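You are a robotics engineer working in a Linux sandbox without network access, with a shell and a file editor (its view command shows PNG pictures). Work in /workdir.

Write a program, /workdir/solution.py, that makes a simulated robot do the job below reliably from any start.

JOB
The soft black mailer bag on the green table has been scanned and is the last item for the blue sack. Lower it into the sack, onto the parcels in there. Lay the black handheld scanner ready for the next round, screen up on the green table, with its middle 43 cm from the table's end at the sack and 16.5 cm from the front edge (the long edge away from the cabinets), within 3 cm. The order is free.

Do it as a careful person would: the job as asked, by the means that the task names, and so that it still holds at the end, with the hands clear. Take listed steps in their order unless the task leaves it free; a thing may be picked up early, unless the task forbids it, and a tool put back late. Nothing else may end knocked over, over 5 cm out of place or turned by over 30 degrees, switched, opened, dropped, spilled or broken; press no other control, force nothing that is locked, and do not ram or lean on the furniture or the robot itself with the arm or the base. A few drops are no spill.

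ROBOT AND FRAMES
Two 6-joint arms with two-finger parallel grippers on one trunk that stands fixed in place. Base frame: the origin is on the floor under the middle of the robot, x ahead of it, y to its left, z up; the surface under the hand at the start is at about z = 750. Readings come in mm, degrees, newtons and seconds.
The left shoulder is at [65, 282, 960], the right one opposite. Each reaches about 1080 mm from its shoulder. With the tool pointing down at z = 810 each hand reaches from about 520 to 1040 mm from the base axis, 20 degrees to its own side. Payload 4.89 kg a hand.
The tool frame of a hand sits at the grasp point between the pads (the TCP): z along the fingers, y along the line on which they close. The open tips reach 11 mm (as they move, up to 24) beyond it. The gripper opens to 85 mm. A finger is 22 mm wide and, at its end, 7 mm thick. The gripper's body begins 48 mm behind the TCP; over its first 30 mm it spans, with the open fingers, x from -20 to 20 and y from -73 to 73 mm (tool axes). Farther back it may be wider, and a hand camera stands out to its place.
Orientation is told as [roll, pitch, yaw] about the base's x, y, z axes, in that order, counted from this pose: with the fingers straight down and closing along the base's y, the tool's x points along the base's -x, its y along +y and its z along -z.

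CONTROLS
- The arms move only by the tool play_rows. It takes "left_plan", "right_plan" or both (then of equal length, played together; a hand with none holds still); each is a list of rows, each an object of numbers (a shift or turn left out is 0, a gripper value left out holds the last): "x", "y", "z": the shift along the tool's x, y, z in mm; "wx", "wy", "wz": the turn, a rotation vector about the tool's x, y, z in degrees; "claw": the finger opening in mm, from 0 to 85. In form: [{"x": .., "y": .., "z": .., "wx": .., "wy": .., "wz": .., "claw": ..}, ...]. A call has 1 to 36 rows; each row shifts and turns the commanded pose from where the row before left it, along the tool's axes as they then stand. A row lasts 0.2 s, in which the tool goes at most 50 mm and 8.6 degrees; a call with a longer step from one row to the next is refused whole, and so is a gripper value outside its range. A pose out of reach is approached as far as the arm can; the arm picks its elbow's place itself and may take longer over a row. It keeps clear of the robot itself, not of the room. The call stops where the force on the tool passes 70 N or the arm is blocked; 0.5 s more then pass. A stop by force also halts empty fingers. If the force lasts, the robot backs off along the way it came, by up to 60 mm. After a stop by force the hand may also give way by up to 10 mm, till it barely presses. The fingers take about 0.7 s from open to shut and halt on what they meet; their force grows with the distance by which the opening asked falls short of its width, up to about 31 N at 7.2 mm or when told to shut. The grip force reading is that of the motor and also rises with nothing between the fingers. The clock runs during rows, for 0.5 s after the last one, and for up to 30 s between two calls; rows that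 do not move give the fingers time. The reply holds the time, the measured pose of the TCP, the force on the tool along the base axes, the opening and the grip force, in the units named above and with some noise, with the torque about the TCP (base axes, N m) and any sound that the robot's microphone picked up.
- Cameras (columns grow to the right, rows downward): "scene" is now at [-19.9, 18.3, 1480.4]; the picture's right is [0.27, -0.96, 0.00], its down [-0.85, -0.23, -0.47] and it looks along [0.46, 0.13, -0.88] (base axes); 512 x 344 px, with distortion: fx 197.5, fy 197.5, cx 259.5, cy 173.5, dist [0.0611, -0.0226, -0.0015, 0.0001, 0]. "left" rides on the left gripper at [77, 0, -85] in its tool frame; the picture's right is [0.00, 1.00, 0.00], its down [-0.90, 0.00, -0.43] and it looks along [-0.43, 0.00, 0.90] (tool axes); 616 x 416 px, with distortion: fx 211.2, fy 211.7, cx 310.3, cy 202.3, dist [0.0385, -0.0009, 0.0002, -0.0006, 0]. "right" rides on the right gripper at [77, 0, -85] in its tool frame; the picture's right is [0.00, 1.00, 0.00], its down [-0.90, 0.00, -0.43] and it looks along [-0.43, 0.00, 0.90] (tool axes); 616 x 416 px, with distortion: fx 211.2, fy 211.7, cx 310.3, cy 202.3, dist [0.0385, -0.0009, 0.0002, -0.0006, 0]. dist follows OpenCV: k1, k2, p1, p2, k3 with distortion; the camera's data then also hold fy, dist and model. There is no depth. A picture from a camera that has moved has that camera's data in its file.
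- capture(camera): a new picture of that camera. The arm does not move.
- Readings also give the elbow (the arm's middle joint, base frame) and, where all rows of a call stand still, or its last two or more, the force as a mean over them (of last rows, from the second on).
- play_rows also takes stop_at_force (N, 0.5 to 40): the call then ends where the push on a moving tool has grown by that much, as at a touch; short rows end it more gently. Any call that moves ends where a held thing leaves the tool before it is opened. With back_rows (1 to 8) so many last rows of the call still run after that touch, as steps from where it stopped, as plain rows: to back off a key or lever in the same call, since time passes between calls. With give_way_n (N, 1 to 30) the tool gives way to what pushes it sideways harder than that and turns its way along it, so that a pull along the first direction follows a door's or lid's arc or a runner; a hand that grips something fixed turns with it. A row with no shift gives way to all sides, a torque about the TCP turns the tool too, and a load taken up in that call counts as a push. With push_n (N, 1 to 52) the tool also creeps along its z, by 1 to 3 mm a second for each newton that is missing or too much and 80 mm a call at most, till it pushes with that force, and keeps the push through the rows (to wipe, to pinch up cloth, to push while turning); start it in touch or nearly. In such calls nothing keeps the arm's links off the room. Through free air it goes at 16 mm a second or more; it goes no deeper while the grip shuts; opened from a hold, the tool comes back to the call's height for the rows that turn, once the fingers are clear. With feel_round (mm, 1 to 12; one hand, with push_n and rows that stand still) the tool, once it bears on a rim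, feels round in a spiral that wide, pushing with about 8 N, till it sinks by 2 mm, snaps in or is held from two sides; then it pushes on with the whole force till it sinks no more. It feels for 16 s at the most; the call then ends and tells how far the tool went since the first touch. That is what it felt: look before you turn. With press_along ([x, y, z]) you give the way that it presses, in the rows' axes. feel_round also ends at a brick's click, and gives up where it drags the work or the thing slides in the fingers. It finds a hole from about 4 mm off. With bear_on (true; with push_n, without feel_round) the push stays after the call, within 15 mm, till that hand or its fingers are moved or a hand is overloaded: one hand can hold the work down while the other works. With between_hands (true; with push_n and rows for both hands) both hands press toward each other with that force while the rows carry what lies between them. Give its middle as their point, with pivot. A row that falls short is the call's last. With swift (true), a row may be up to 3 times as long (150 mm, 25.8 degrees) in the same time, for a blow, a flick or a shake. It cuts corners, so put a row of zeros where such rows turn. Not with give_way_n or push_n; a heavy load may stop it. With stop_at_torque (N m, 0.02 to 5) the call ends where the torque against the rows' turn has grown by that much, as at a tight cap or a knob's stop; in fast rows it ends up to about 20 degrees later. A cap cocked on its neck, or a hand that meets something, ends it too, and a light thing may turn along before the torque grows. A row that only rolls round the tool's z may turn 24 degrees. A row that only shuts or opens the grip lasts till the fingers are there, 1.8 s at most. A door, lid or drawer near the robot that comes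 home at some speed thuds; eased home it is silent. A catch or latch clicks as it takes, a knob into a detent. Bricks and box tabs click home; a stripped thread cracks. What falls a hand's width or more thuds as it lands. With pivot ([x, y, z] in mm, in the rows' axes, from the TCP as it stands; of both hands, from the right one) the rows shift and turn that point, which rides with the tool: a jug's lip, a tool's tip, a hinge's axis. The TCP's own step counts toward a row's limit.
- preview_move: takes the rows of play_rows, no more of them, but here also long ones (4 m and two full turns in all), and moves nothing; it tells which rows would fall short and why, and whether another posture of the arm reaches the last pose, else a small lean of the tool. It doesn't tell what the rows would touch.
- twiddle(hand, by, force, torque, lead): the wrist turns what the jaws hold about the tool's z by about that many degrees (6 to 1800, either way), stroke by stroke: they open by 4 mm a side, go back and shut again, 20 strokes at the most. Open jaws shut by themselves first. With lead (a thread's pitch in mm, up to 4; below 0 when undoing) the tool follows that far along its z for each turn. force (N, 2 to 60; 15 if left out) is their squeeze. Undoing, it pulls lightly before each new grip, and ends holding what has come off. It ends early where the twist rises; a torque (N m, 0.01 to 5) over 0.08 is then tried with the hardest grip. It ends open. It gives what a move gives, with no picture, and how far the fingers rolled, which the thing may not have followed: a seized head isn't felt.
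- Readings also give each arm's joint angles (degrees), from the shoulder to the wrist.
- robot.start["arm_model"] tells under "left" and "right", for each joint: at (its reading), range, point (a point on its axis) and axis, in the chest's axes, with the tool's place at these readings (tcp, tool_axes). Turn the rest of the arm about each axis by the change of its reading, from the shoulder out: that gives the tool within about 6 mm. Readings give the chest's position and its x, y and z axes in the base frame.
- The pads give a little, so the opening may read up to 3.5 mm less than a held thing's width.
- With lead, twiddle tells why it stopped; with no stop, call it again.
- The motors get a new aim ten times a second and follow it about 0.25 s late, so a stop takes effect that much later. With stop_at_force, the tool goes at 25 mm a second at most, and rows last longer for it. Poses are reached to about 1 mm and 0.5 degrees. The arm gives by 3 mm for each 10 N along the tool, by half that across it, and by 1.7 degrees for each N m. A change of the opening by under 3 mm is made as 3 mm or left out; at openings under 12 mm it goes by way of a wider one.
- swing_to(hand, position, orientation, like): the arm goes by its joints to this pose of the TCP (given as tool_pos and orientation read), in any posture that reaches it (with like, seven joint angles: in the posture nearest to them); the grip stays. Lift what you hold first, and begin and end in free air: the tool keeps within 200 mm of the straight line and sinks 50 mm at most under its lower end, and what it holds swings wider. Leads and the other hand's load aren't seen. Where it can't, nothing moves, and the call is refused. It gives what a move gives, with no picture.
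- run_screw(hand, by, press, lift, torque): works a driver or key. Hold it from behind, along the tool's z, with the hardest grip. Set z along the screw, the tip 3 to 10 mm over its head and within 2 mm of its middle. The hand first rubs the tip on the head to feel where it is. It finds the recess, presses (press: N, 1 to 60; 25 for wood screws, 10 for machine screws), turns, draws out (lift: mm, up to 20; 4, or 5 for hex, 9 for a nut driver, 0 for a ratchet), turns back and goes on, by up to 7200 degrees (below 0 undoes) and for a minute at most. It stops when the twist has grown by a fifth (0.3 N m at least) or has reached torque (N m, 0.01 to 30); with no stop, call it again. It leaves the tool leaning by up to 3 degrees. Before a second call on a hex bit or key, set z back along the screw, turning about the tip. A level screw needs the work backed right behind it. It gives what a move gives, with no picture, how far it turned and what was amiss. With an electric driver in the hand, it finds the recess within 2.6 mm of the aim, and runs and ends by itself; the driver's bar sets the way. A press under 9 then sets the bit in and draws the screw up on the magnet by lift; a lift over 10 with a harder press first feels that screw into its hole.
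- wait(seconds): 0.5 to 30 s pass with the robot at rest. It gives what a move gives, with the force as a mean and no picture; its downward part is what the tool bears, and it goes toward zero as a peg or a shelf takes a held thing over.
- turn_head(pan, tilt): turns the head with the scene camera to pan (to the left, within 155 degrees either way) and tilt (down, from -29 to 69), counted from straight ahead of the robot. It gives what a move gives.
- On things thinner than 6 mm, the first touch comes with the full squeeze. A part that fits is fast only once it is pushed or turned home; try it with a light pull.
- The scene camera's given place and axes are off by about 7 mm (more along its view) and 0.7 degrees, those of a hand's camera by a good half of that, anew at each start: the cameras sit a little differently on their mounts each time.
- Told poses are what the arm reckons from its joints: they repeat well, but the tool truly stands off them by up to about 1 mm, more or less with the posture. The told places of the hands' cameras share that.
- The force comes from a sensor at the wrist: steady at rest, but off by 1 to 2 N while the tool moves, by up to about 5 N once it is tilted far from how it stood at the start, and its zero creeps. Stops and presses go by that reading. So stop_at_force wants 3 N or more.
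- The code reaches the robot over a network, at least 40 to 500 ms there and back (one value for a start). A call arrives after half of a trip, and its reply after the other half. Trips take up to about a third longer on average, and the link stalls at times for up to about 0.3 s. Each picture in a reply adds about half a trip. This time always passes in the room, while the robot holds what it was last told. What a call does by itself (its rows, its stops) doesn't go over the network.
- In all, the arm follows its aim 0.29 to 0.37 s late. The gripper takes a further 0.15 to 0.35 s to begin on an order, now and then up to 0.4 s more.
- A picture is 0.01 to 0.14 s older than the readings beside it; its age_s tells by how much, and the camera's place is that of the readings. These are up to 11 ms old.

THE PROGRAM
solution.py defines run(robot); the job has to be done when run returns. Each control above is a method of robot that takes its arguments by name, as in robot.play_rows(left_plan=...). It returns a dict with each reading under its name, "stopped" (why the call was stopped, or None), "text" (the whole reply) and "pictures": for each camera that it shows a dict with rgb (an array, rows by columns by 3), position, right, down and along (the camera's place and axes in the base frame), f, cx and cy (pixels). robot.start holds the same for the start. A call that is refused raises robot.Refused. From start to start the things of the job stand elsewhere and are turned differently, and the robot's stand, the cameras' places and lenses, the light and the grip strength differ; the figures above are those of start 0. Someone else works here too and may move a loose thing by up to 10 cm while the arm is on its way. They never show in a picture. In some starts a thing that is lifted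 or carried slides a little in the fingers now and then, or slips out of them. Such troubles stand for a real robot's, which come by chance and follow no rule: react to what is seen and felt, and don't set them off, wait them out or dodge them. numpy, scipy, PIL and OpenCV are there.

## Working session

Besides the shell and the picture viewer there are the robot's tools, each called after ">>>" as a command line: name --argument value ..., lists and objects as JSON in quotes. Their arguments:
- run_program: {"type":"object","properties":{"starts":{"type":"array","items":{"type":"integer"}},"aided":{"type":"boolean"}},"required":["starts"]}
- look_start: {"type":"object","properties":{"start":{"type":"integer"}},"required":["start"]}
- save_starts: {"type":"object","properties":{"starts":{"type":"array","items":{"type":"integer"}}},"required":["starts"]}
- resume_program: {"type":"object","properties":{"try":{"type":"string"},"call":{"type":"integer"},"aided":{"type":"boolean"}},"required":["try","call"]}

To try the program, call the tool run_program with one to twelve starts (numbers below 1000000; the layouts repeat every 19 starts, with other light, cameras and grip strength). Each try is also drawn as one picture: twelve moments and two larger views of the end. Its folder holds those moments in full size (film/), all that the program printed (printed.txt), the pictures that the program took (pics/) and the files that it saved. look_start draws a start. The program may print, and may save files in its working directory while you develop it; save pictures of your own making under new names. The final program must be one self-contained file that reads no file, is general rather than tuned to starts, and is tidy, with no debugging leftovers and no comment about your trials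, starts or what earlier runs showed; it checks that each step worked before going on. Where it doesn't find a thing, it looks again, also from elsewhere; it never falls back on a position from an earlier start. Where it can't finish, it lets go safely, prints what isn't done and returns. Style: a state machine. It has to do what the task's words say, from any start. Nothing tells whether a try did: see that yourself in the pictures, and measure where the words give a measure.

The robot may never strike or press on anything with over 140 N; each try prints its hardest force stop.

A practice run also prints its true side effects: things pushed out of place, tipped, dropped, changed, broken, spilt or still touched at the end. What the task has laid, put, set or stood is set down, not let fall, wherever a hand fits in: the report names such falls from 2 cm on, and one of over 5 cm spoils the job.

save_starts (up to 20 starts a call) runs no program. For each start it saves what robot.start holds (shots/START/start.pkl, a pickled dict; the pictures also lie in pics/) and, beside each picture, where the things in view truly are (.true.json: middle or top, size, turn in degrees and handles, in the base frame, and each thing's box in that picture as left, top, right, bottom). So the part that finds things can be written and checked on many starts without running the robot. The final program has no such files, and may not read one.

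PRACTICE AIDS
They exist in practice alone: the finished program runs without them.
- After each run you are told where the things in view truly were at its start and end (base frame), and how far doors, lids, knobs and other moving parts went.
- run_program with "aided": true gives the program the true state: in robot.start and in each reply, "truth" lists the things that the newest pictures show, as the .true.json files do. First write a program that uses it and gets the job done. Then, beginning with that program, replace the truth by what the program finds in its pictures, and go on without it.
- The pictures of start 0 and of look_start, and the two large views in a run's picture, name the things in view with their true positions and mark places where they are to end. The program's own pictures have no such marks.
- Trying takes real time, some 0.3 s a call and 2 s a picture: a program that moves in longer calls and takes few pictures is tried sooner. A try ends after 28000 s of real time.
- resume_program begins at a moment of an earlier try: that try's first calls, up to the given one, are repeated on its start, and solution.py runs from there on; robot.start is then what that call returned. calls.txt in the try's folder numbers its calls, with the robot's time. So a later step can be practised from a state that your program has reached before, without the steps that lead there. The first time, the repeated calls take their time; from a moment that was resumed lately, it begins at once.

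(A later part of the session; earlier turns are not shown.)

View /workdir/pics/m_scene_0.png

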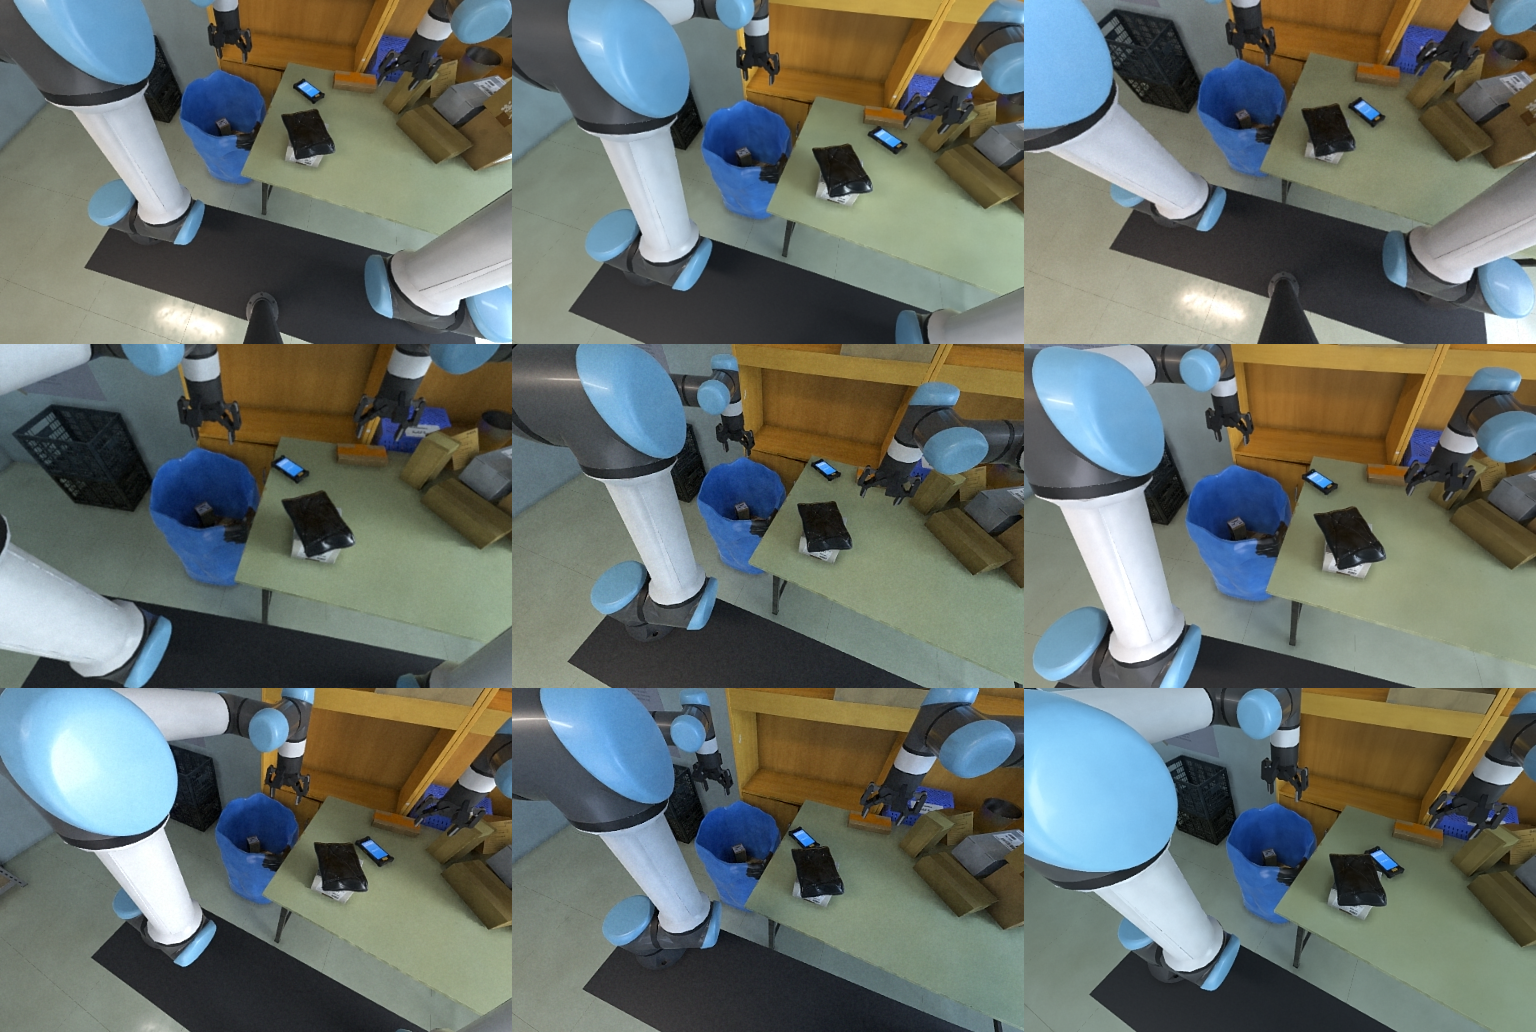

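View /workdir/pics/m_right_0.png

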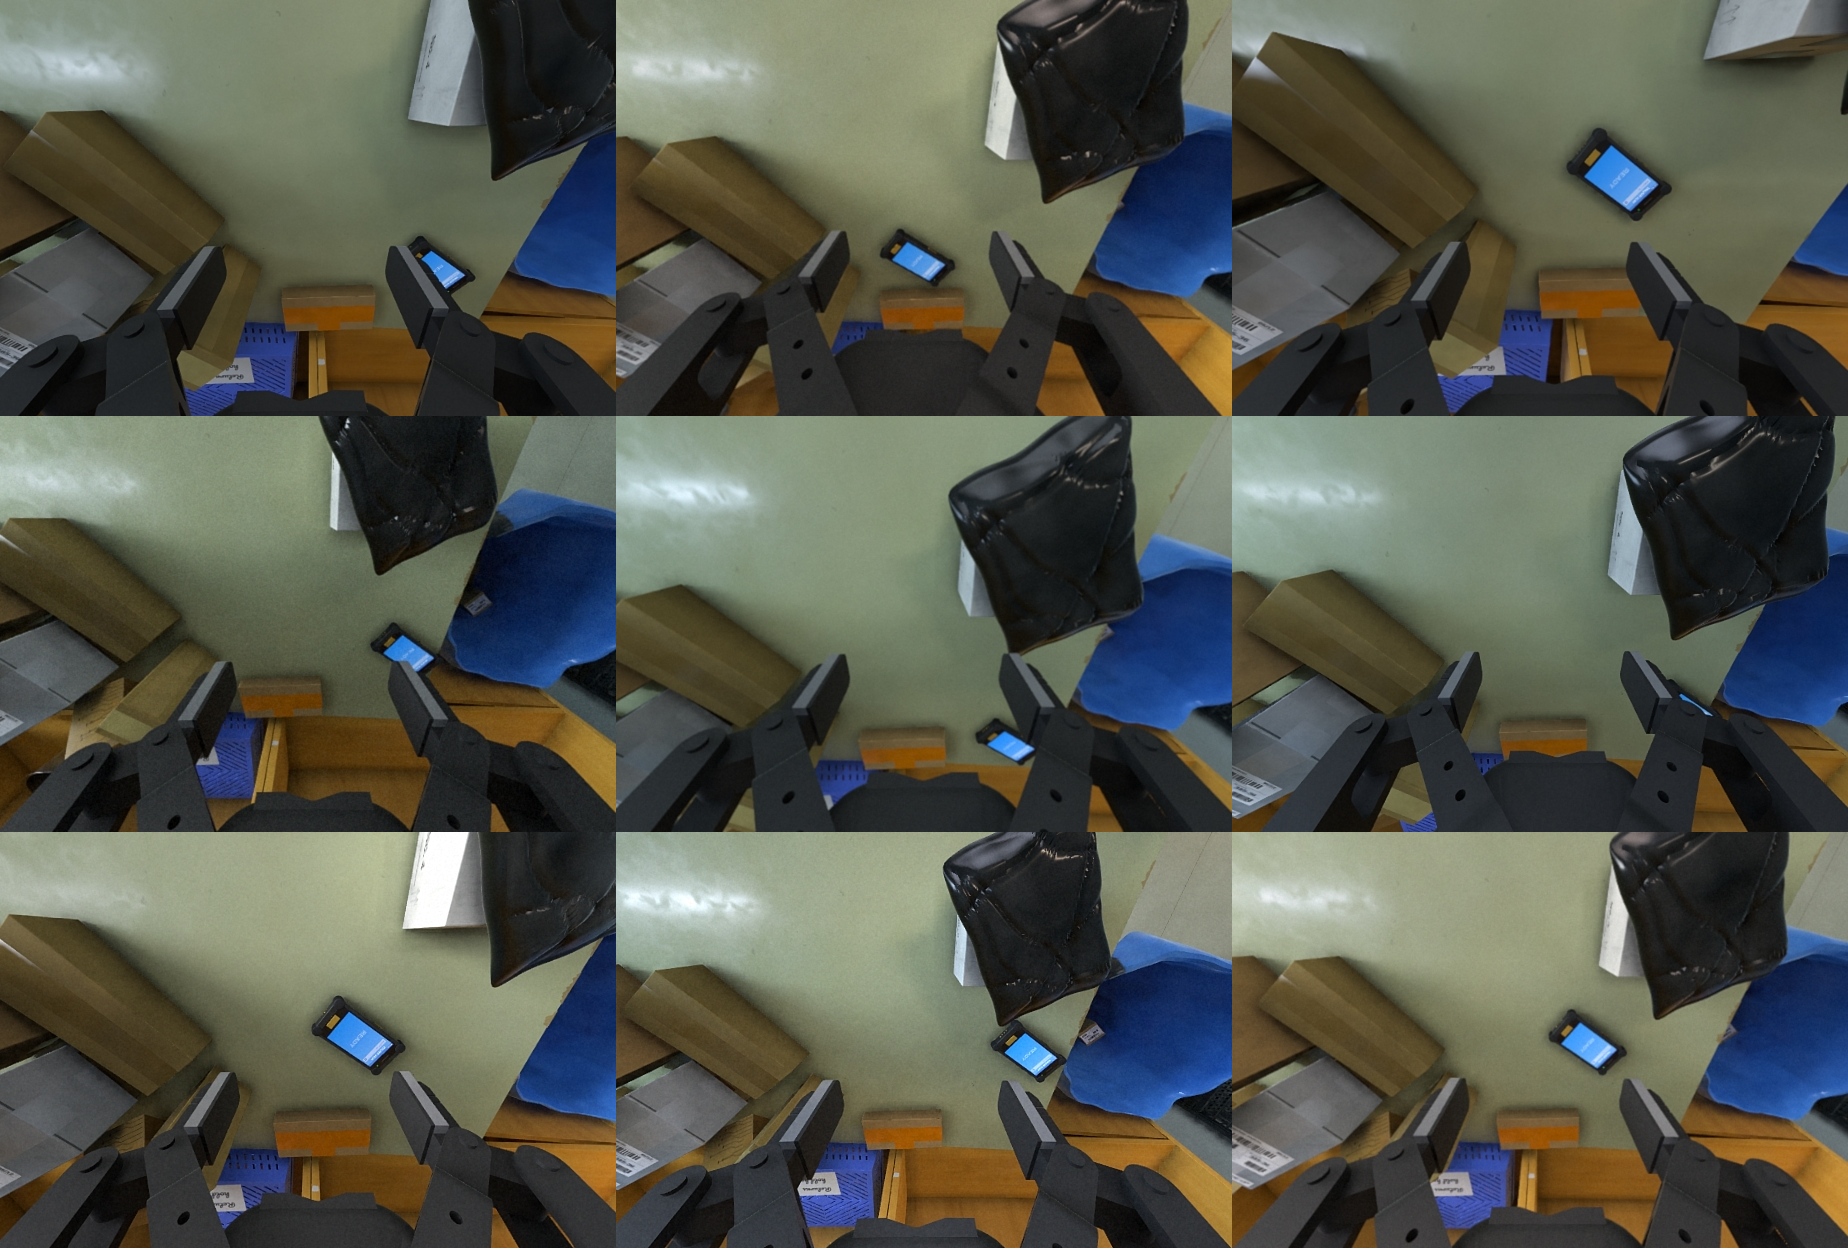

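View /workdir/pics/m_left_0.png

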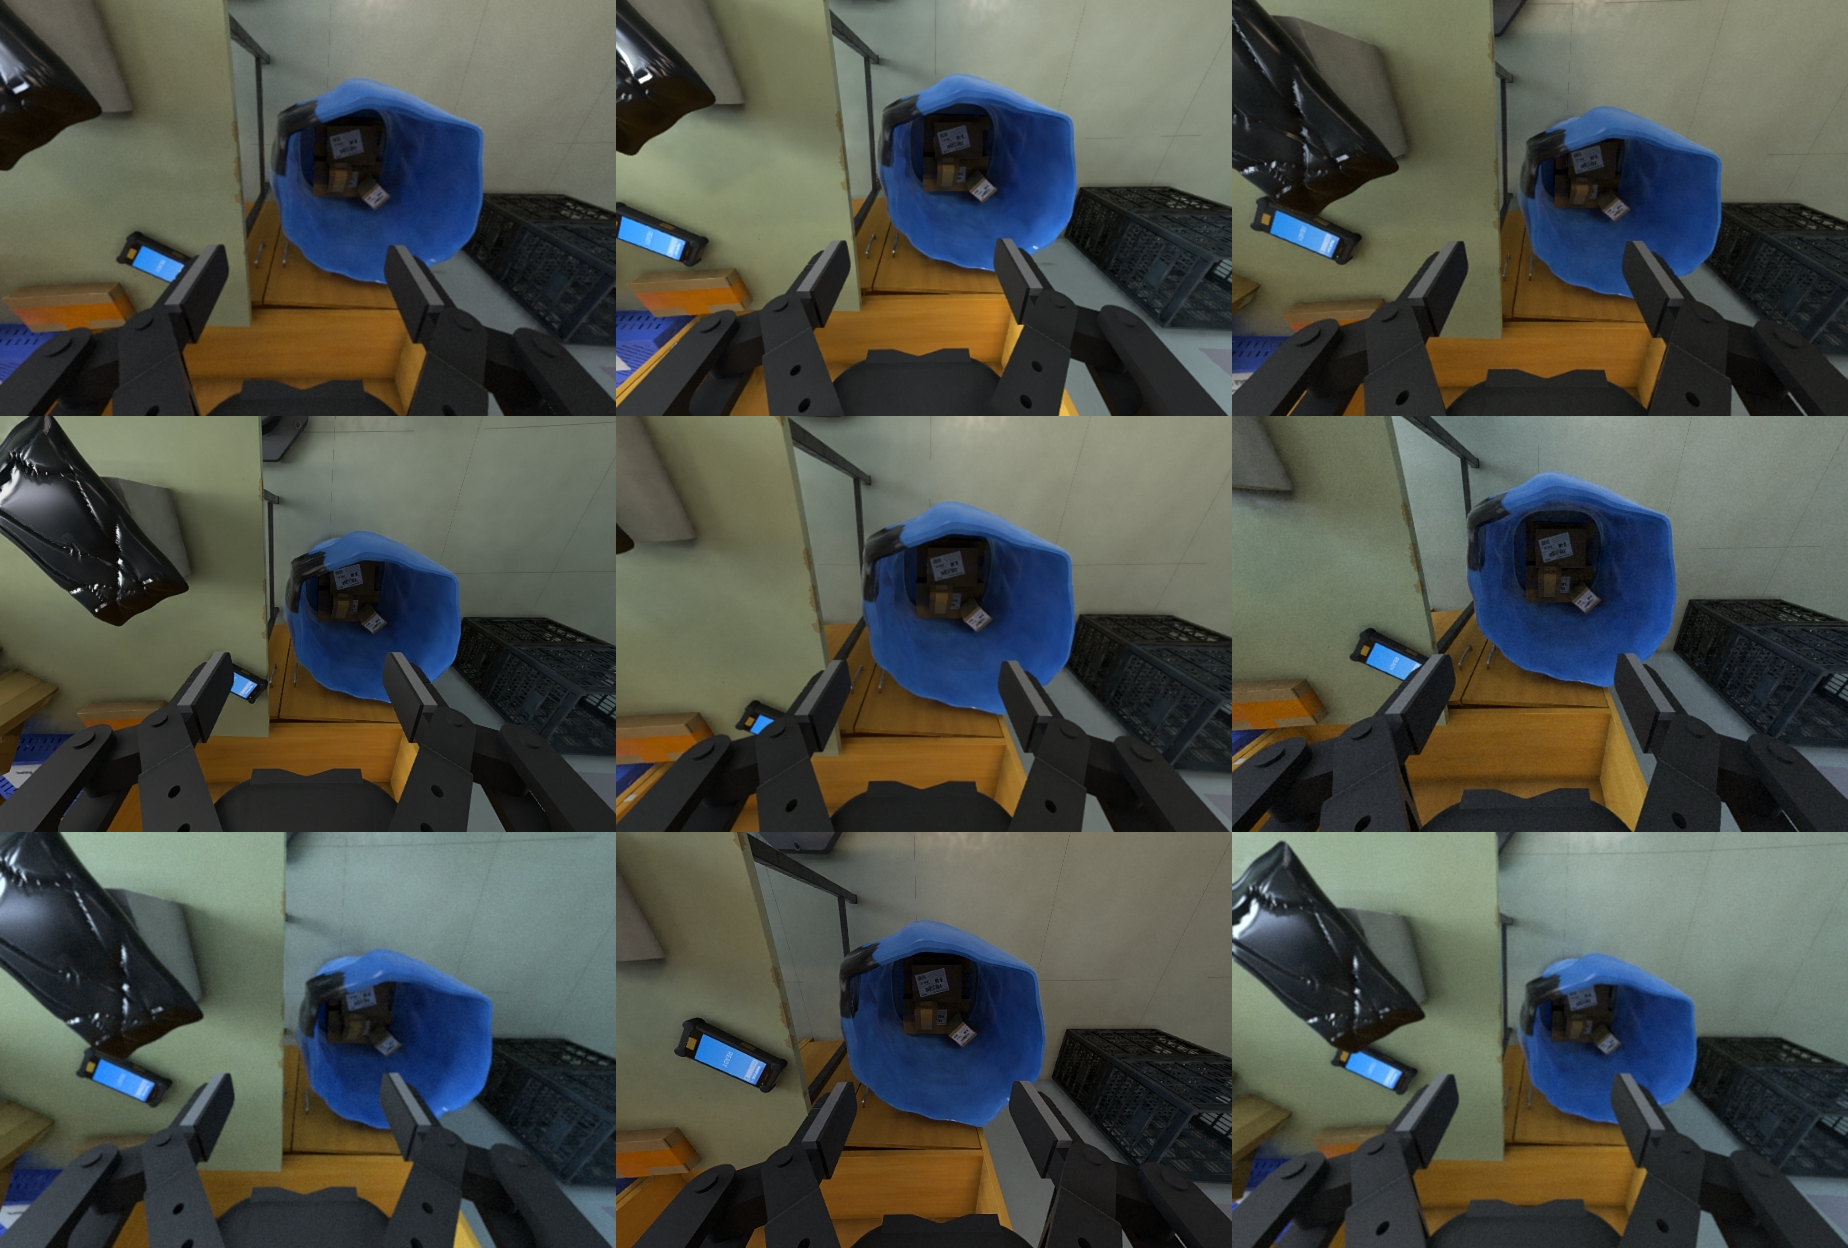

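```bash
mkdir -p /workdir/dev; cd /workdir; cat > dev/lib.py <<'E'
import numpy as np, cv2, pickle
from scipy.spatial.transform import Rotation as Rot
R0=np.diag([-1.,1.,-1.])
def rot_of(rpy): return Rot.from_euler('xyz',rpy,degrees=True).as_matrix()@R0
def rpy_of(R): return Rot.from_matrix(R@R0.T).as_euler('xyz',degrees=True)
def rows_between(p0,Ra,p1,Rb,step=45.,turn=8.,claw=None):
    p0=np.array(p0,float);p1=np.array(p1,float)
    rv=Rot.from_matrix(Ra.T@Rb).as_rotvec()
    n=max(1,int(np.ceil(max(np.linalg.norm(p1-p0)/step,np.degrees(np.linalg.norm(rv))/turn))))
    rows=[];R=Ra
    for i in range(n):
        d=R.T@(p1-p0)/n; w=np.degrees(rv)/n
        r=dict(x=d[0],y=d[1],z=d[2],wx=w[0],wy=w[1],wz=w[2])
        r={k:float(v) for k,v in r.items()}
        if claw is not None: r['claw']=claw
        rows.append(r); R=R@Rot.from_rotvec(rv/n).as_matrix()
    return rows
class Bot:
    def __init__(s,robot): s.r=robot; s.last=robot.start; s.log=[]
    def pose(s,h): return np.array(s.last[h+'_tool_pos']),rot_of(s.last[h+'_orientation'])
    def upd(s,rep,tag=''):
        s.last={**s.last,**rep}; return rep
    def show(s,h,tag=''):
        L=s.last
        print(tag,'t',L['time_s'],h,L[h+'_tool_pos'],L[h+'_orientation'],'F',L[h+'_contact_force'],'T',L[h+'_torque'],'gap',L[h+'_finger_gap'],'grip',L[h+'_grip_force'],'q',L[h+'_joint angles'],'stop',L.get('stopped'))
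    def go(s,h,p,R=None,step=45.,turn=8.,claw=None,tag='',**kw):
        p0,Ra=s.pose(h)
        if R is None: R=Ra
        rows=rows_between(p0,Ra,p,R,step,turn,claw)
        for i in range(0,len(rows),36):
            rep=s.upd(s.r.play_rows(**{h+'_plan':rows[i:i+36]},**kw))
            if rep['stopped']: break
        s.show(h,tag); return rep
    def claw(s,h,w,tag=''):
        rep=s.upd(s.r.play_rows(**{h+'_plan':[{'claw':w}]})); s.show(h,tag); return rep
    def snap(s,c):
        rep=s.upd(s.r.capture(camera=c)); return rep['pictures'][c]
E
cat > dev/e1.py <<'E'
def run(robot):
    b=Bot(robot)
    rep=b.go('left',[760,476,900],rot_of([0,0,0]))
    print(rep.keys()); print(rep['text']); print(rep.get('pictures',{}).keys())
    b.snap('left')
    b.go('left',[860,476,900]); b.snap('left')
    b.go('left',[860,476,650]); b.snap('left')
    b.go('left',[860,476,480]); b.snap('left'); b.snap('scene')
    b.go('left',[860,476,900]);
    b.go('right',[600,-200,1050]); 
    b.go('right',[560,-21,1050]); b.snap('right')
    b.go('right',[800,-21,1050]); b.snap('right')
    b.go('right',[880,7,850],rot_of([0,0,53])); rep=b.snap('right')
    print(b.last['text'])
    b.go('right',[880,7,1000],rot_of([0,0,0]));
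    b.go('right',[640,-250,1050]);
    b.upd(robot.turn_head(pan=0,tilt=15)); b.snap('scene')
    b.upd(robot.turn_head(pan=0,tilt=50)); b.snap('scene')
E
cat dev/lib.py dev/e1.py > solution.py
```

```text
(no output)
```

>>> run_program --starts '[0]' --aided true

```text
start 0: the program ran to its end; ended at 26 s after 23 calls; force stops 0; side effects: none; picture: runs/002_start0/film.png
truly, at the start (base frame, mm): black mailer bag middle [519.0, -21.0, 874.0]; blue sack middle [815.0, 476.0, 321.0]; handheld scanner middle [886.0, 7.0, 760.0], turned -37.0 degrees; green table top [677.0, -499.0, 750.0], turned -94.0 degrees; held parcel middle [520.0, -30.0, 804.0], turned -90.0 degrees; tall parcel middle [891.0, -422.0, 843.0], turned -45.0 degrees; long parcel middle [711.0, -533.0, 787.0], turned -52.0 degrees; front scan key middle [851.0, -41.0, 770.0], slid to -0.0 (shut 0.0, open 1.0); left scan key middle [863.0, 39.0, 760.0], slid to -0.0 (shut 0.0, open 1.0); orange-taped parcel middle [1001.0, -211.0, 765.0], turned -87.0 degrees
truly, at the end (base frame, mm): black mailer bag middle [519.0, -21.0, 874.0]; blue sack middle [815.0, 476.0, 321.0]; handheld scanner middle [886.0, 7.0, 760.0], turned -37.0 degrees; green table top [677.0, -499.0, 750.0], turned -94.0 degrees; held parcel middle [520.0, -30.0, 804.0], turned -90.0 degrees; tall parcel middle [891.0, -422.0, 843.0], turned -45.0 degrees; long parcel middle [711.0, -533.0, 787.0], turned -52.0 degrees; front scan key middle [851.0, -41.0, 770.0], slid to -0.0 (shut 0.0, open 1.0)
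truly, parts that move: front scan key slides from 0 (shut) to 1 (open) mm: -0 at the start, -0 to -0 on the way, -0 at the end; left scan key slides from 0 (shut) to 1 (open) mm: -0 at the start, -0 to -0 on the way, -0 at the end; left cabinet left door turns from 0 (shut) to 100 (open) degrees: 4.6 at the start, 4.6 to 4.6 on the way, 4.6 at the end
 'pictures'])
time_s: 2.0
left_tool_pos: [759.4, 475.7, 900.2]
left_orientation: [-0.1, 0.1, 0.0]
left_contact_force: [0.3, -1.1, 0.0]
left_torque: [0.16, 0.03, 0.0]
left_finger_gap: 85.2
left_grip_force: 0.1
left_joint angles: [-15.6, 33.8, 0.0, 82.0, 115.7, 89.9, -15.6]
left_elbow: [290.1, 477.0, 1312.9]
right_tool_pos: [642.3, -254.0, 1031.7]
right_orientation: [0.0, 0.0, 0.0]
right_contact_force: [0.0, 0.2, 0.0]
right_torque: [-0.02, 0.0, 0.0]
right_finger_gap: 85.2
right_grip_force: 0.0
right_joint angles: [3.1, 15.0, 0.0, 89.3, 104.4, 90.0, 3.2]
right_elbow: [170.2, -406.9, 1370.0]
left joints allow a turn about the tool's z of: [160.0, -190.0]
chest position: [-0.1, 0.2, 960.0]
chest axes: [[1.0, 0.0, -0.0001], [0.0, 1.0, -0.0001], [0.0001, 0.0001, 1.0]]
head pan, tilt: [15.4, 61.7]
dict_keys([])
 t 3.5 left [859.8, 476.1, 899.8] [0.0, 0.1, 0.0] F [-0.1, 0.2, -0.6] T [-0.03, -0.03, 0.0] gap 85.2 grip 0.0 q [-13.6, 47.5, 0.0, 58.1, 105.4, 90.0, -13.7] stop None
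 t 5.7 left [860.6, 476.5, 650.7] [0.0, 0.0, 0.0] F [0.8, -0.3, 0.5] T [0.06, 0.11, 0.01] gap 85.2 grip 0.0 q [-13.7, 65.2, 0.0, 63.6, 128.7, 90.0, -13.7] stop None
 t 7.6 left [860.1, 476.0, 479.7] [-0.1, 0.1, 0.0] F [0.1, -0.2, 0.3] T [0.05, 0.02, 0.0] gap 85.2 grip 0.1 q [-13.6, 83.6, 0.0, 53.1, 136.6, 90.0, -13.6] stop None
 t 10.7 left [858.6, 474.7, 899.5] [0.0, 0.0, 0.0] F [0.1, -0.5, -0.5] T [0.09, 0.02, -0.02] gap 85.2 grip 0.2 q [-13.5, 47.2, 0.0, 58.6, 105.9, 90.0, -13.6] stop None
 t 11.9 right [600.2, -199.8, 1050.0] [-0.1, -0.1, 0.0] F [-0.2, -0.2, -0.1] T [0.05, -0.03, -0.01] gap 85.2 grip 0.0 q [8.9, 11.5, 0.0, 91.0, 102.6, 90.1, 9.0] stop None
 t 13.8 right [560.0, -21.2, 1050.2] [-0.2, 0.0, 0.0] F [0.0, -0.1, 0.3] T [0.03, -0.01, -0.01] gap 85.2 grip 0.1 q [26.5, 19.2, 0.0, 81.0, 100.1, 90.2, 26.6] stop None
 t 15.9 right [800.0, -20.8, 1051.0] [0.0, 0.0, 0.0] F [-0.7, 0.0, 0.2] T [-0.01, -0.11, 0.01] gap 85.2 grip 0.1 q [19.1, 55.0, 0.0, 21.8, 76.9, 90.0, 19.1] stop None
 t 18.4 right [870.9, 3.2, 867.3] [-0.2, -0.3, 47.9] F [-0.4, -0.3, 0.2] T [0.04, -0.04, -0.01] gap 85.2 grip 0.1 q [19.1, 78.9, 0.0, 1.4, 80.6, 90.0, -28.8] stop None
taken
 t 19.8 right [870.1, 2.5, 878.7] [-0.4, -0.5, 44.0] F [-0.4, -0.1, 0.1] T [0.02, -0.07, -0.02] gap 85.2 grip 0.0 q [19.1, 77.4, 0.0, 2.8, 80.8, 90.1, -24.8] stop None
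 t 22.6 right [639.5, -250.5, 1048.6] [-0.4, -0.7, 44.0] F [0.1, -0.3, 0.3] T [0.03, 0.02, -0.02] gap 85.2 grip 0.1 q [3.4, 13.9, 0.0, 88.4, 103.1, 89.8, -40.6] stop None
```

```bash
cd /workdir/runs/002_start0; ls . pics film; cat calls.txt | cut -c1-200 | head -30; head -c 1500 printed.txt
```

```text
.:
calls.txt
film
film.png
pics
printed.txt
solution.py

film:
00_0s.png
01_6s.png
02_6s.png
03_8s.png
04_14s.png
05_14s.png
06_20s.png
07_20s.png
08_24s.png
09_26s.png
10_26s.png
11_26s.png

pics:
000_left.json
000_left.png
000_right.json
000_right.png
000_scene.json
000_scene.png
002_left.json
002_left.png
004_left.json
004_left.png
007_left.json
007_left.png
009_left.json
009_left.png
010_scene.json
010_scene.png
015_right.json
015_right.png
017_right.json
017_right.png
019_right.json
019_right.png
024_scene.json
024_scene.png
026_scene.json
026_scene.png
1 2.0 s play_rows
2 2.1 s capture
3 3.5 s play_rows
4 3.7 s capture
5 5.7 s play_rows
6 5.9 s capture
7 7.6 s play_rows
8 7.7 s capture
9 7.8 s capture
10 10.7 s play_rows
11 11.9 s play_rows
12 13.8 s play_rows
13 13.8 s capture
14 15.9 s play_rows
15 16.0 s capture
16 18.4 s play_rows
17 18.5 s capture
18 19.8 s play_rows
19 22.6 s play_rows
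20 24.3 s turn_head
21 24.4 s capture
22 25.9 s turn_head
23 26.0 s capture
 t 2.0 left [759.4, 475.7, 900.2] [-0.1, 0.1, 0.0] F [0.3, -1.1, 0.0] T [0.16, 0.03, 0.0] gap 85.2 grip 0.1 q [-15.6, 33.8, 0.0, 82.0, 115.7, 89.9, -15.6] stop None
dict_keys(['stopped', 'text', 'time_s', 'left_tool_pos', 'left_orientation', 'left_contact_force', 'left_torque', 'left_finger_gap', 'left_grip_force', 'left_joint angles', 'left_elbow', 'right_tool_pos', 'right_orientation', 'right_contact_force', 'right_torque', 'right_finger_gap', 'right_grip_force', 'right_joint angles', 'right_elbow', "left joints allow a turn about the tool's z of", 'chest position', 'chest axes', 'head pan, tilt', 'truth', 'pictures'])
time_s: 2.0
left_tool_pos: [759.4, 475.7, 900.2]
left_orientation: [-0.1, 0.1, 0.0]
left_contact_force: [0.3, -1.1, 0.0]
left_torque: [0.16, 0.03, 0.0]
left_finger_gap: 85.2
left_grip_force: 0.1
left_joint angles: [-15.6, 33.8, 0.0, 82.0, 115.7, 89.9, -15.6]
left_elbow: [290.1, 477.0, 1312.9]
right_tool_pos: [642.3, -254.0, 1031.7]
right_orientation: [0.0, 0.0, 0.0]
right_contact_force: [0.0, 0.2, 0.0]
right_torque: [-0.02, 0.0, 0.0]
right_finger_gap: 85.2
right_grip_force: 0.0
right_joint angles: [3.1, 15.0, 0.0, 89.3, 104.4, 90.0, 3.2]
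right_elbow: [170.2, -406.9, 1370.0]
left joints allow a turn about the tool's z of: [160.0, -190.0]
chest position: [-0.1, 0.2, 960.0]
chest axes: [[1.0, 0.0, -0.0001], [0.0, 1.0, -0.0001], [0.0001, 0.0001, 1.0]]
head pan, tilt: [15.4, 61.7]
dict_keys([])
 t 3.5 left [859.8, 476.1, 899.8] [0.0, 0.1, 0.0] F [-0.1, 0.2, -0.6] 
```

View /workdir/runs/002_start0/film.png

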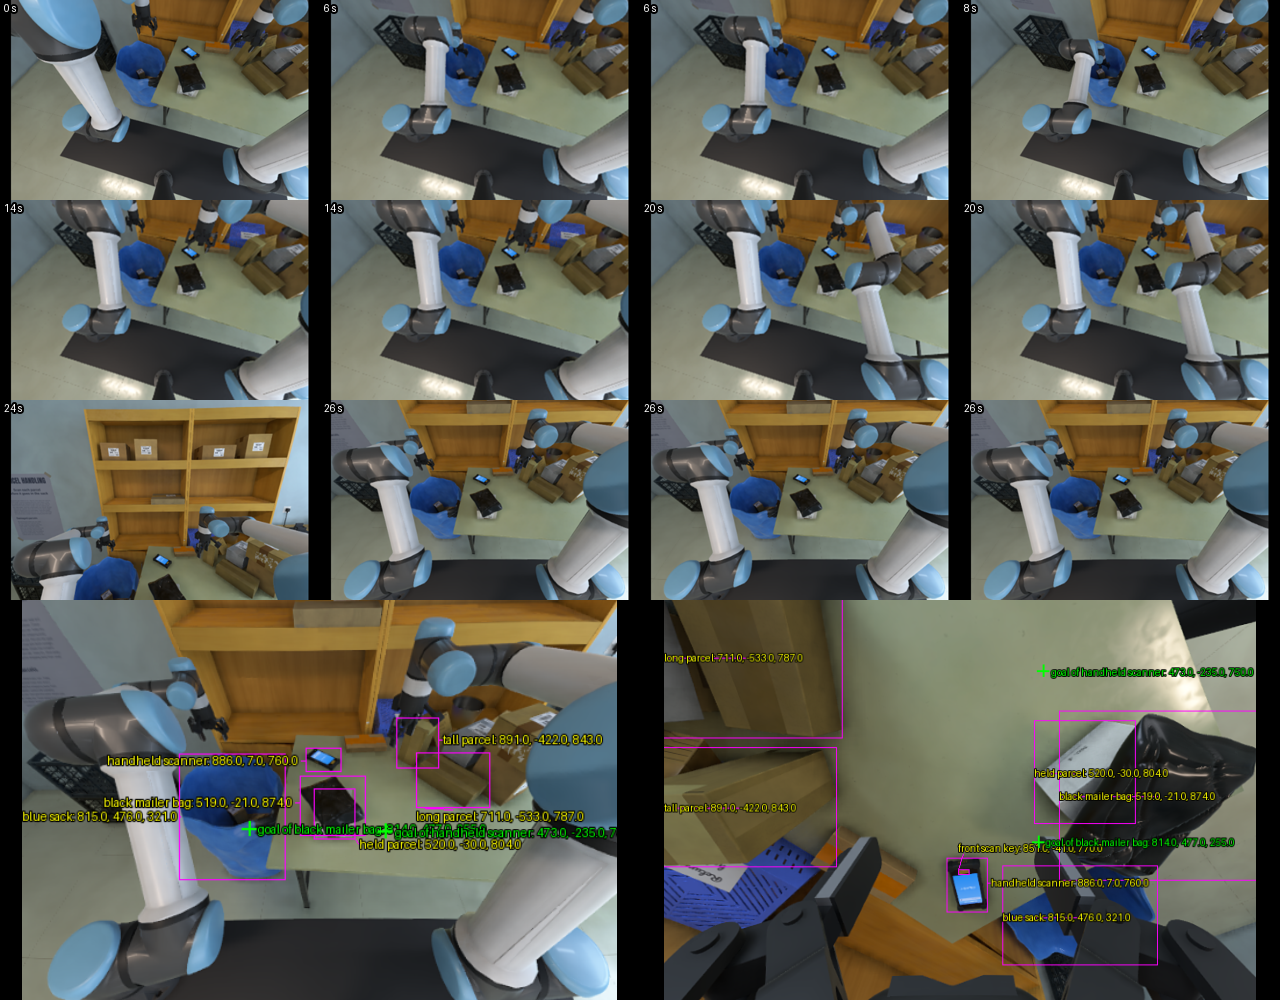

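```bash
cd /workdir; cat > dev/mont.py <<'E'
import sys,cv2,numpy as np
def mont(files,out,cols=2,scale=1.0,gamma=1.0):
    ims=[]
    for f in files:
        im=cv2.imread(f)
        if gamma!=1: im=(255*(im/255.)**gamma).astype(np.uint8)
        im=cv2.resize(im,(int(616*scale),int(416*scale)),interpolation=cv2.INTER_CUBIC if scale>1 else cv2.INTER_AREA)
        cv2.putText(im,'/'.join(f.split('/')[-3:])[-34:],(4,14),0,0.45,(0,255,255),1)
        ims.append(im)
    while len(ims)%cols: ims.append(ims[0]*0)
    cv2.imwrite(out,np.vstack([np.hstack(ims[i:i+cols]) for i in range(0,len(ims),cols)]))
if __name__=='__main__':
    mont(sys.argv[5:],sys.argv[1],int(sys.argv[2]),float(sys.argv[3]),float(sys.argv[4]))
E
P=runs/002_start0/pics; python3 dev/mont.py pics/a.png 2 1.3 0.7 $P/002_left.png $P/004_left.png $P/007_left.png $P/009_left.png;  python3 dev/mont.py pics/b.png 2 1.3 0.7 $P/015_right.png $P/017_right.png $P/019_right.png $P/010_scene.png
```

```text
(no output)
```

View /workdir/pics/a.png

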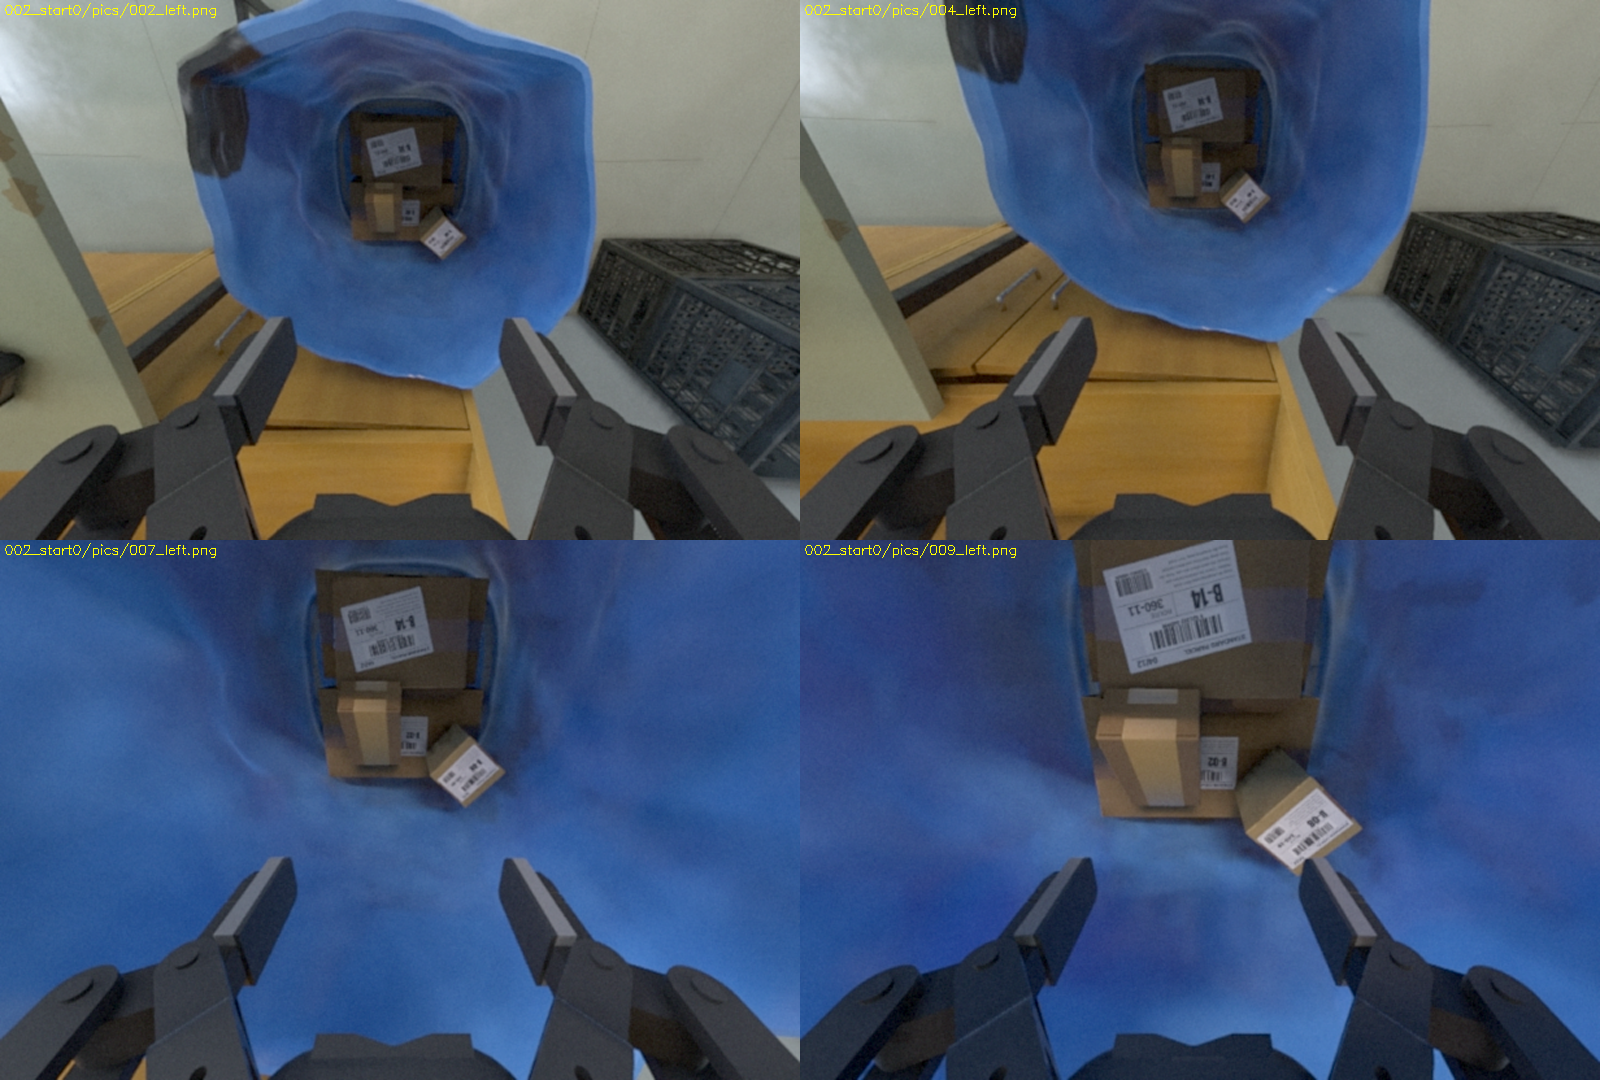

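View /workdir/pics/b.png

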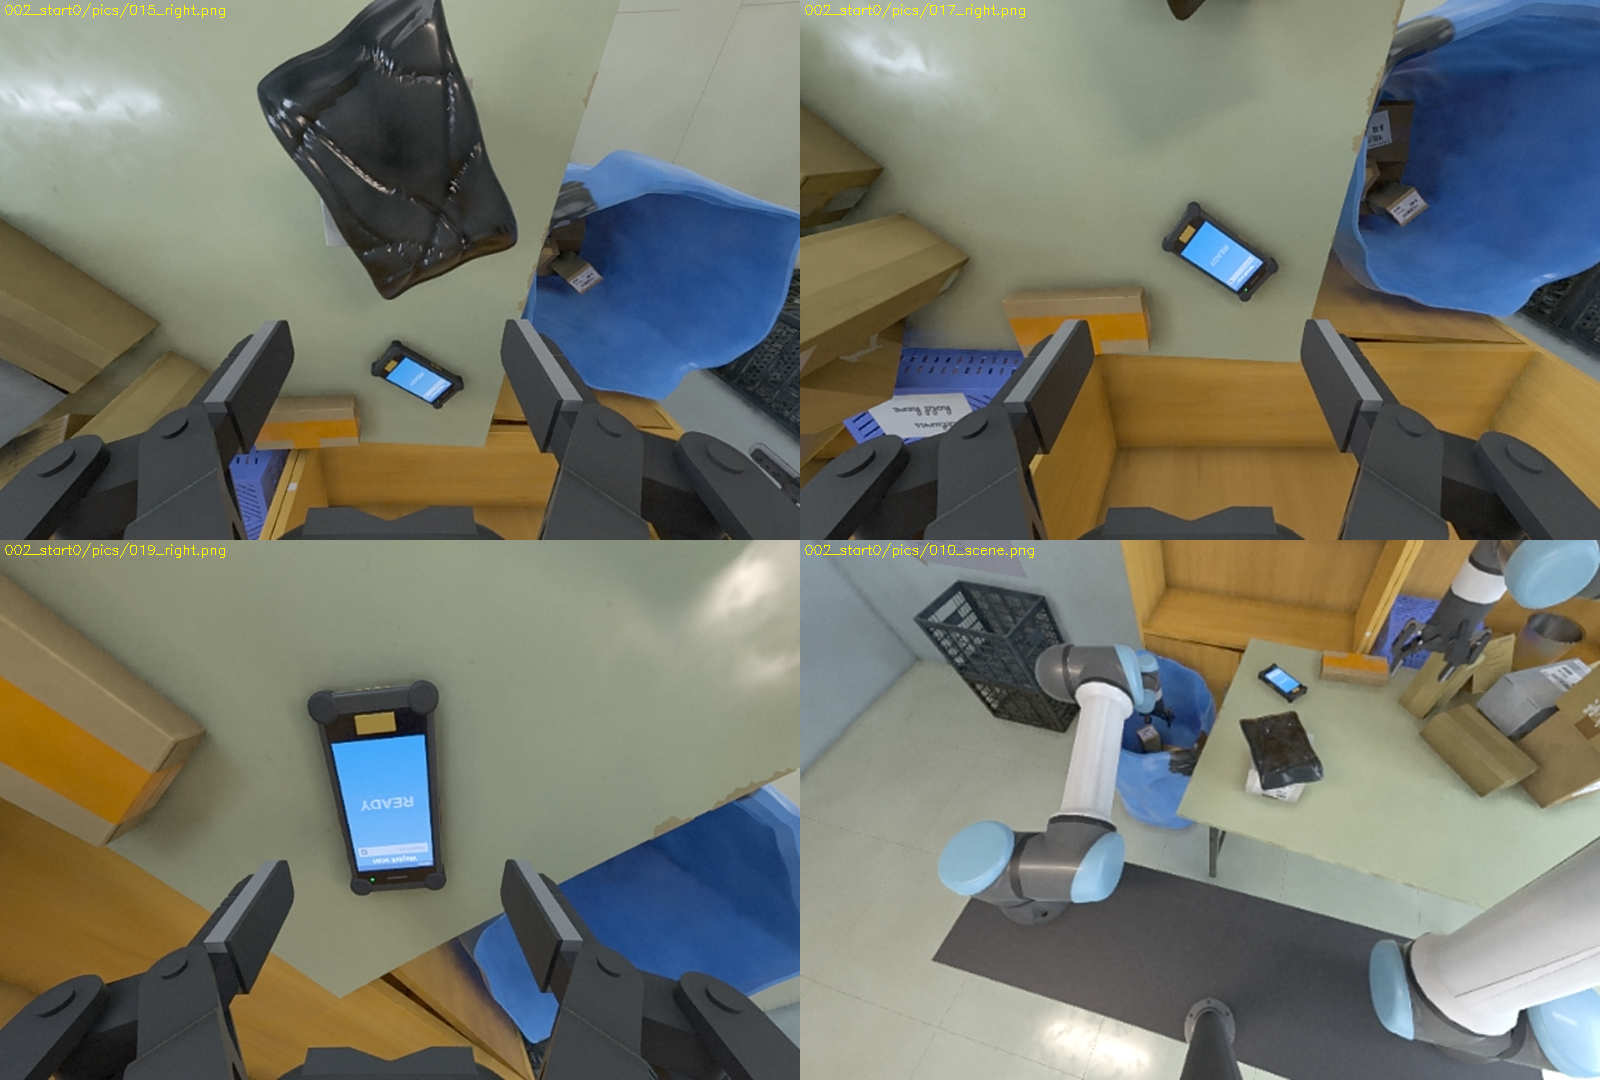

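```bash
cd /workdir; cat > dev/cam.py <<'E'
import numpy as np, cv2, json
def load(path):
    path=path.replace('.png','')
    d=json.load(open(path+'.json'))
    for k in('position','right','down','along','dist'): d[k]=np.array(d[k],float)
    d['rgb']=cv2.imread(path+'.png')[:,:,::-1].copy()
    return d
def K(c): return np.array([[c['f'],0,c['cx']],[0,c['fy'],c['cy']],[0,0,1]])
def A(c): return np.array([c['right'],c['down'],c['along']])
def rays(c,uv):
    n=cv2.undistortPointsIter(np.array(uv,float).reshape(-1,1,2),K(c),c['dist'],None,None,(3,30,1e-6)).reshape(-1,2)
    d=np.c_[n,np.ones(len(n))]@A(c); return d/np.linalg.norm(d,axis=1)[:,None]
def onz(c,uv,z):
    d=rays(c,uv); return c['position']+d*((z-c['position'][2])/d[:,2])[:,None]
def proj(c,P):
    q=(np.array(P,float).reshape(-1,3)-c['position'])@A(c).T
    return cv2.projectPoints(q,np.zeros(3),np.zeros(3),K(c),c['dist'])[0].reshape(-1,2)
def tri(obs):
    M=np.zeros((3,3));b=np.zeros(3)
    for c,uv in obs:
        d=rays(c,[uv])[0];Q=np.eye(3)-np.outer(d,d);M+=Q;b+=Q@c['position']
    p=np.linalg.solve(M,b)
    return p,[float(np.linalg.norm(proj(c,p)[0]-uv)) for c,uv in obs]
E
cat > /tmp/t.py <<'E'
import sys; sys.path.insert(0,'dev')
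from cam import *
np.set_printoptions(precision=0,suppress=True)
P='runs/002_start0/pics/'
C=[load(P+n+'_left') for n in('002','004','007','009')]
off=[(0,0),(800,0),(0,540),(800,540)]
def T(name,*pts):
    obs=[(C[i],(np.array(p)-off[i]+.5)/1.3-.5) for i,p in enumerate(pts) if p]
    p,e=tri(obs); print(name,p,np.round(e,1))
T('label1 c1',(361,140),(1163,92),(341,602),(1102,569))
T('label1 c2',(372,177),(1171,132),(355,671),(1130,673))
T('label1 c3',(423,165),(1222,119),(433,654),(1251,643))
T('big1 near-r',(353,114),(1145,65),(315,569),None)
T('big1 near-l',(455,119),(1259,70),(489,579),None)
T('big2 near-r',(349,182),(1147,142),(319,688),(1083,698))
T('big2 far-r',(353,239),(1151,206),(329,777),(1101,816))
T('big2 near-l',(457,186),(1257,143),(482,689),(1317,699))
T('small1 top near-r',(364,193),(1161,150),(338,712),(1097,740))
T('small1 top near-l',(402,193),(1201,150),(399,711),(1199,738))
T('small1 top far-r',(365,233),(1163,198),(343,767),(1110,808))
T('small1 far-l',(401,233),(1200,197),(400,766),(1198,807))
T('small2 a',(419,243),(1222,204),(433,778),(1246,829))
T('small2 b',(443,218),(1246,178),(475,740),(1313,779))
T('small2 c',(466,238),(1271,200),(505,771),(1362,828))
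T('small2 d',(441,262),(1246,223),(465,807),(1298,876))
E
python3 /tmp/t.py
```

```text
label1 c1 [699. 381. 237.] [3. 2. 4. 2.]
label1 c2 [784. 398. 247.] [1. 0. 1. 1.]
label1 c3 [757. 523. 243.] [1. 1. 1. 0.]
big1 near-r [644. 343. 187.] [2. 1. 1.]
big1 near-l [654. 610. 183.] [0. 0. 1.]
big2 near-r [809. 327. 197.] [1. 1. 1. 3.]
big2 far-r [971. 327. 209.] [1. 0. 1. 0.]
big2 near-l [812. 618. 200.] [2. 1. 1. 2.]
small1 top near-r [824. 384. 328.] [ 5.  2.  6. 10.]
small1 top near-l [821. 472. 346.] [5. 2. 6. 8.]
small1 top far-r [931. 370. 271.] [1. 1. 1. 4.]
small1 far-l [936. 469. 251.] [0. 0. 1. 0.]
small2 a [945. 523. 296.] [2. 0. 2. 2.]
small2 b [874. 577. 323.] [1. 2. 3. 2.]
small2 c [928. 639. 315.] [0. 1. 1. 1.]
small2 d [986. 579. 324.] [2. 1. 1. 1.]
```

```bash
cd /workdir; cat >> dev/lib.py <<'E'
def frame(z,y):
    z=np.array(z,float);z/=np.linalg.norm(z);y=np.array(y,float);y-=z*(y@z);y/=np.linalg.norm(y)
    return np.c_[np.cross(y,z),y,z]
def tr(rep,*names):
    for t in rep.get('truth',[]):
        if any(n in t['name'] for n in names): print('   TRUE',{k:v for k,v in t.items() if k!='box'})
E
cat > dev/e2.py <<'E'
def run(robot):
    b=Bot(robot)
    d=np.array([-.43,-.9,0])
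    R=frame(d,[0,0,1]); print(R)
    b.go('left',[650,300,1000],frame([-.43,-.9,-1],[-.43,-.9,1]))
    b.go('left',[620,200,900],R); b.snap('left'); b.snap('scene')
    b.go('left',[600,150,874],R); b.snap('left')
    b.go('left',[620,200,900],R)
    b.go('left',[650,300,1000],frame([-.43,-.9,-1],[-.43,-.9,1]))
    b.go('left',[519,100,1000],rot_of([0,0,0]))
    b.go('left',[519,-21,950],rot_of([0,0,0]),claw=70)
    b.snap('left')
    b.go('left',[519,-21,860],stop_at_force=4)
    rep=b.upd(robot.wait(seconds=1)); b.show('left')
    b.snap('left'); tr(b.last,'mailer','held')
    p,_=b.pose('left')
    b.go('left',p-[0,0,20],stop_at_force=8)
    rep=b.upd(robot.wait(seconds=1)); b.show('left')
    b.snap('left'); tr(b.last,'mailer','held')
    b.claw('left',0)
    b.snap('left'); tr(b.last,'mailer','held')
    b.go('left',[519,-21,1000],step=15)
    rep=b.upd(robot.wait(seconds=1)); b.show('left')
    b.snap('left'); b.snap('scene'); b.snap('right'); tr(b.last,'mailer','held')
E
cat dev/lib.py dev/e2.py > solution.py
```

```text
(no output)
```

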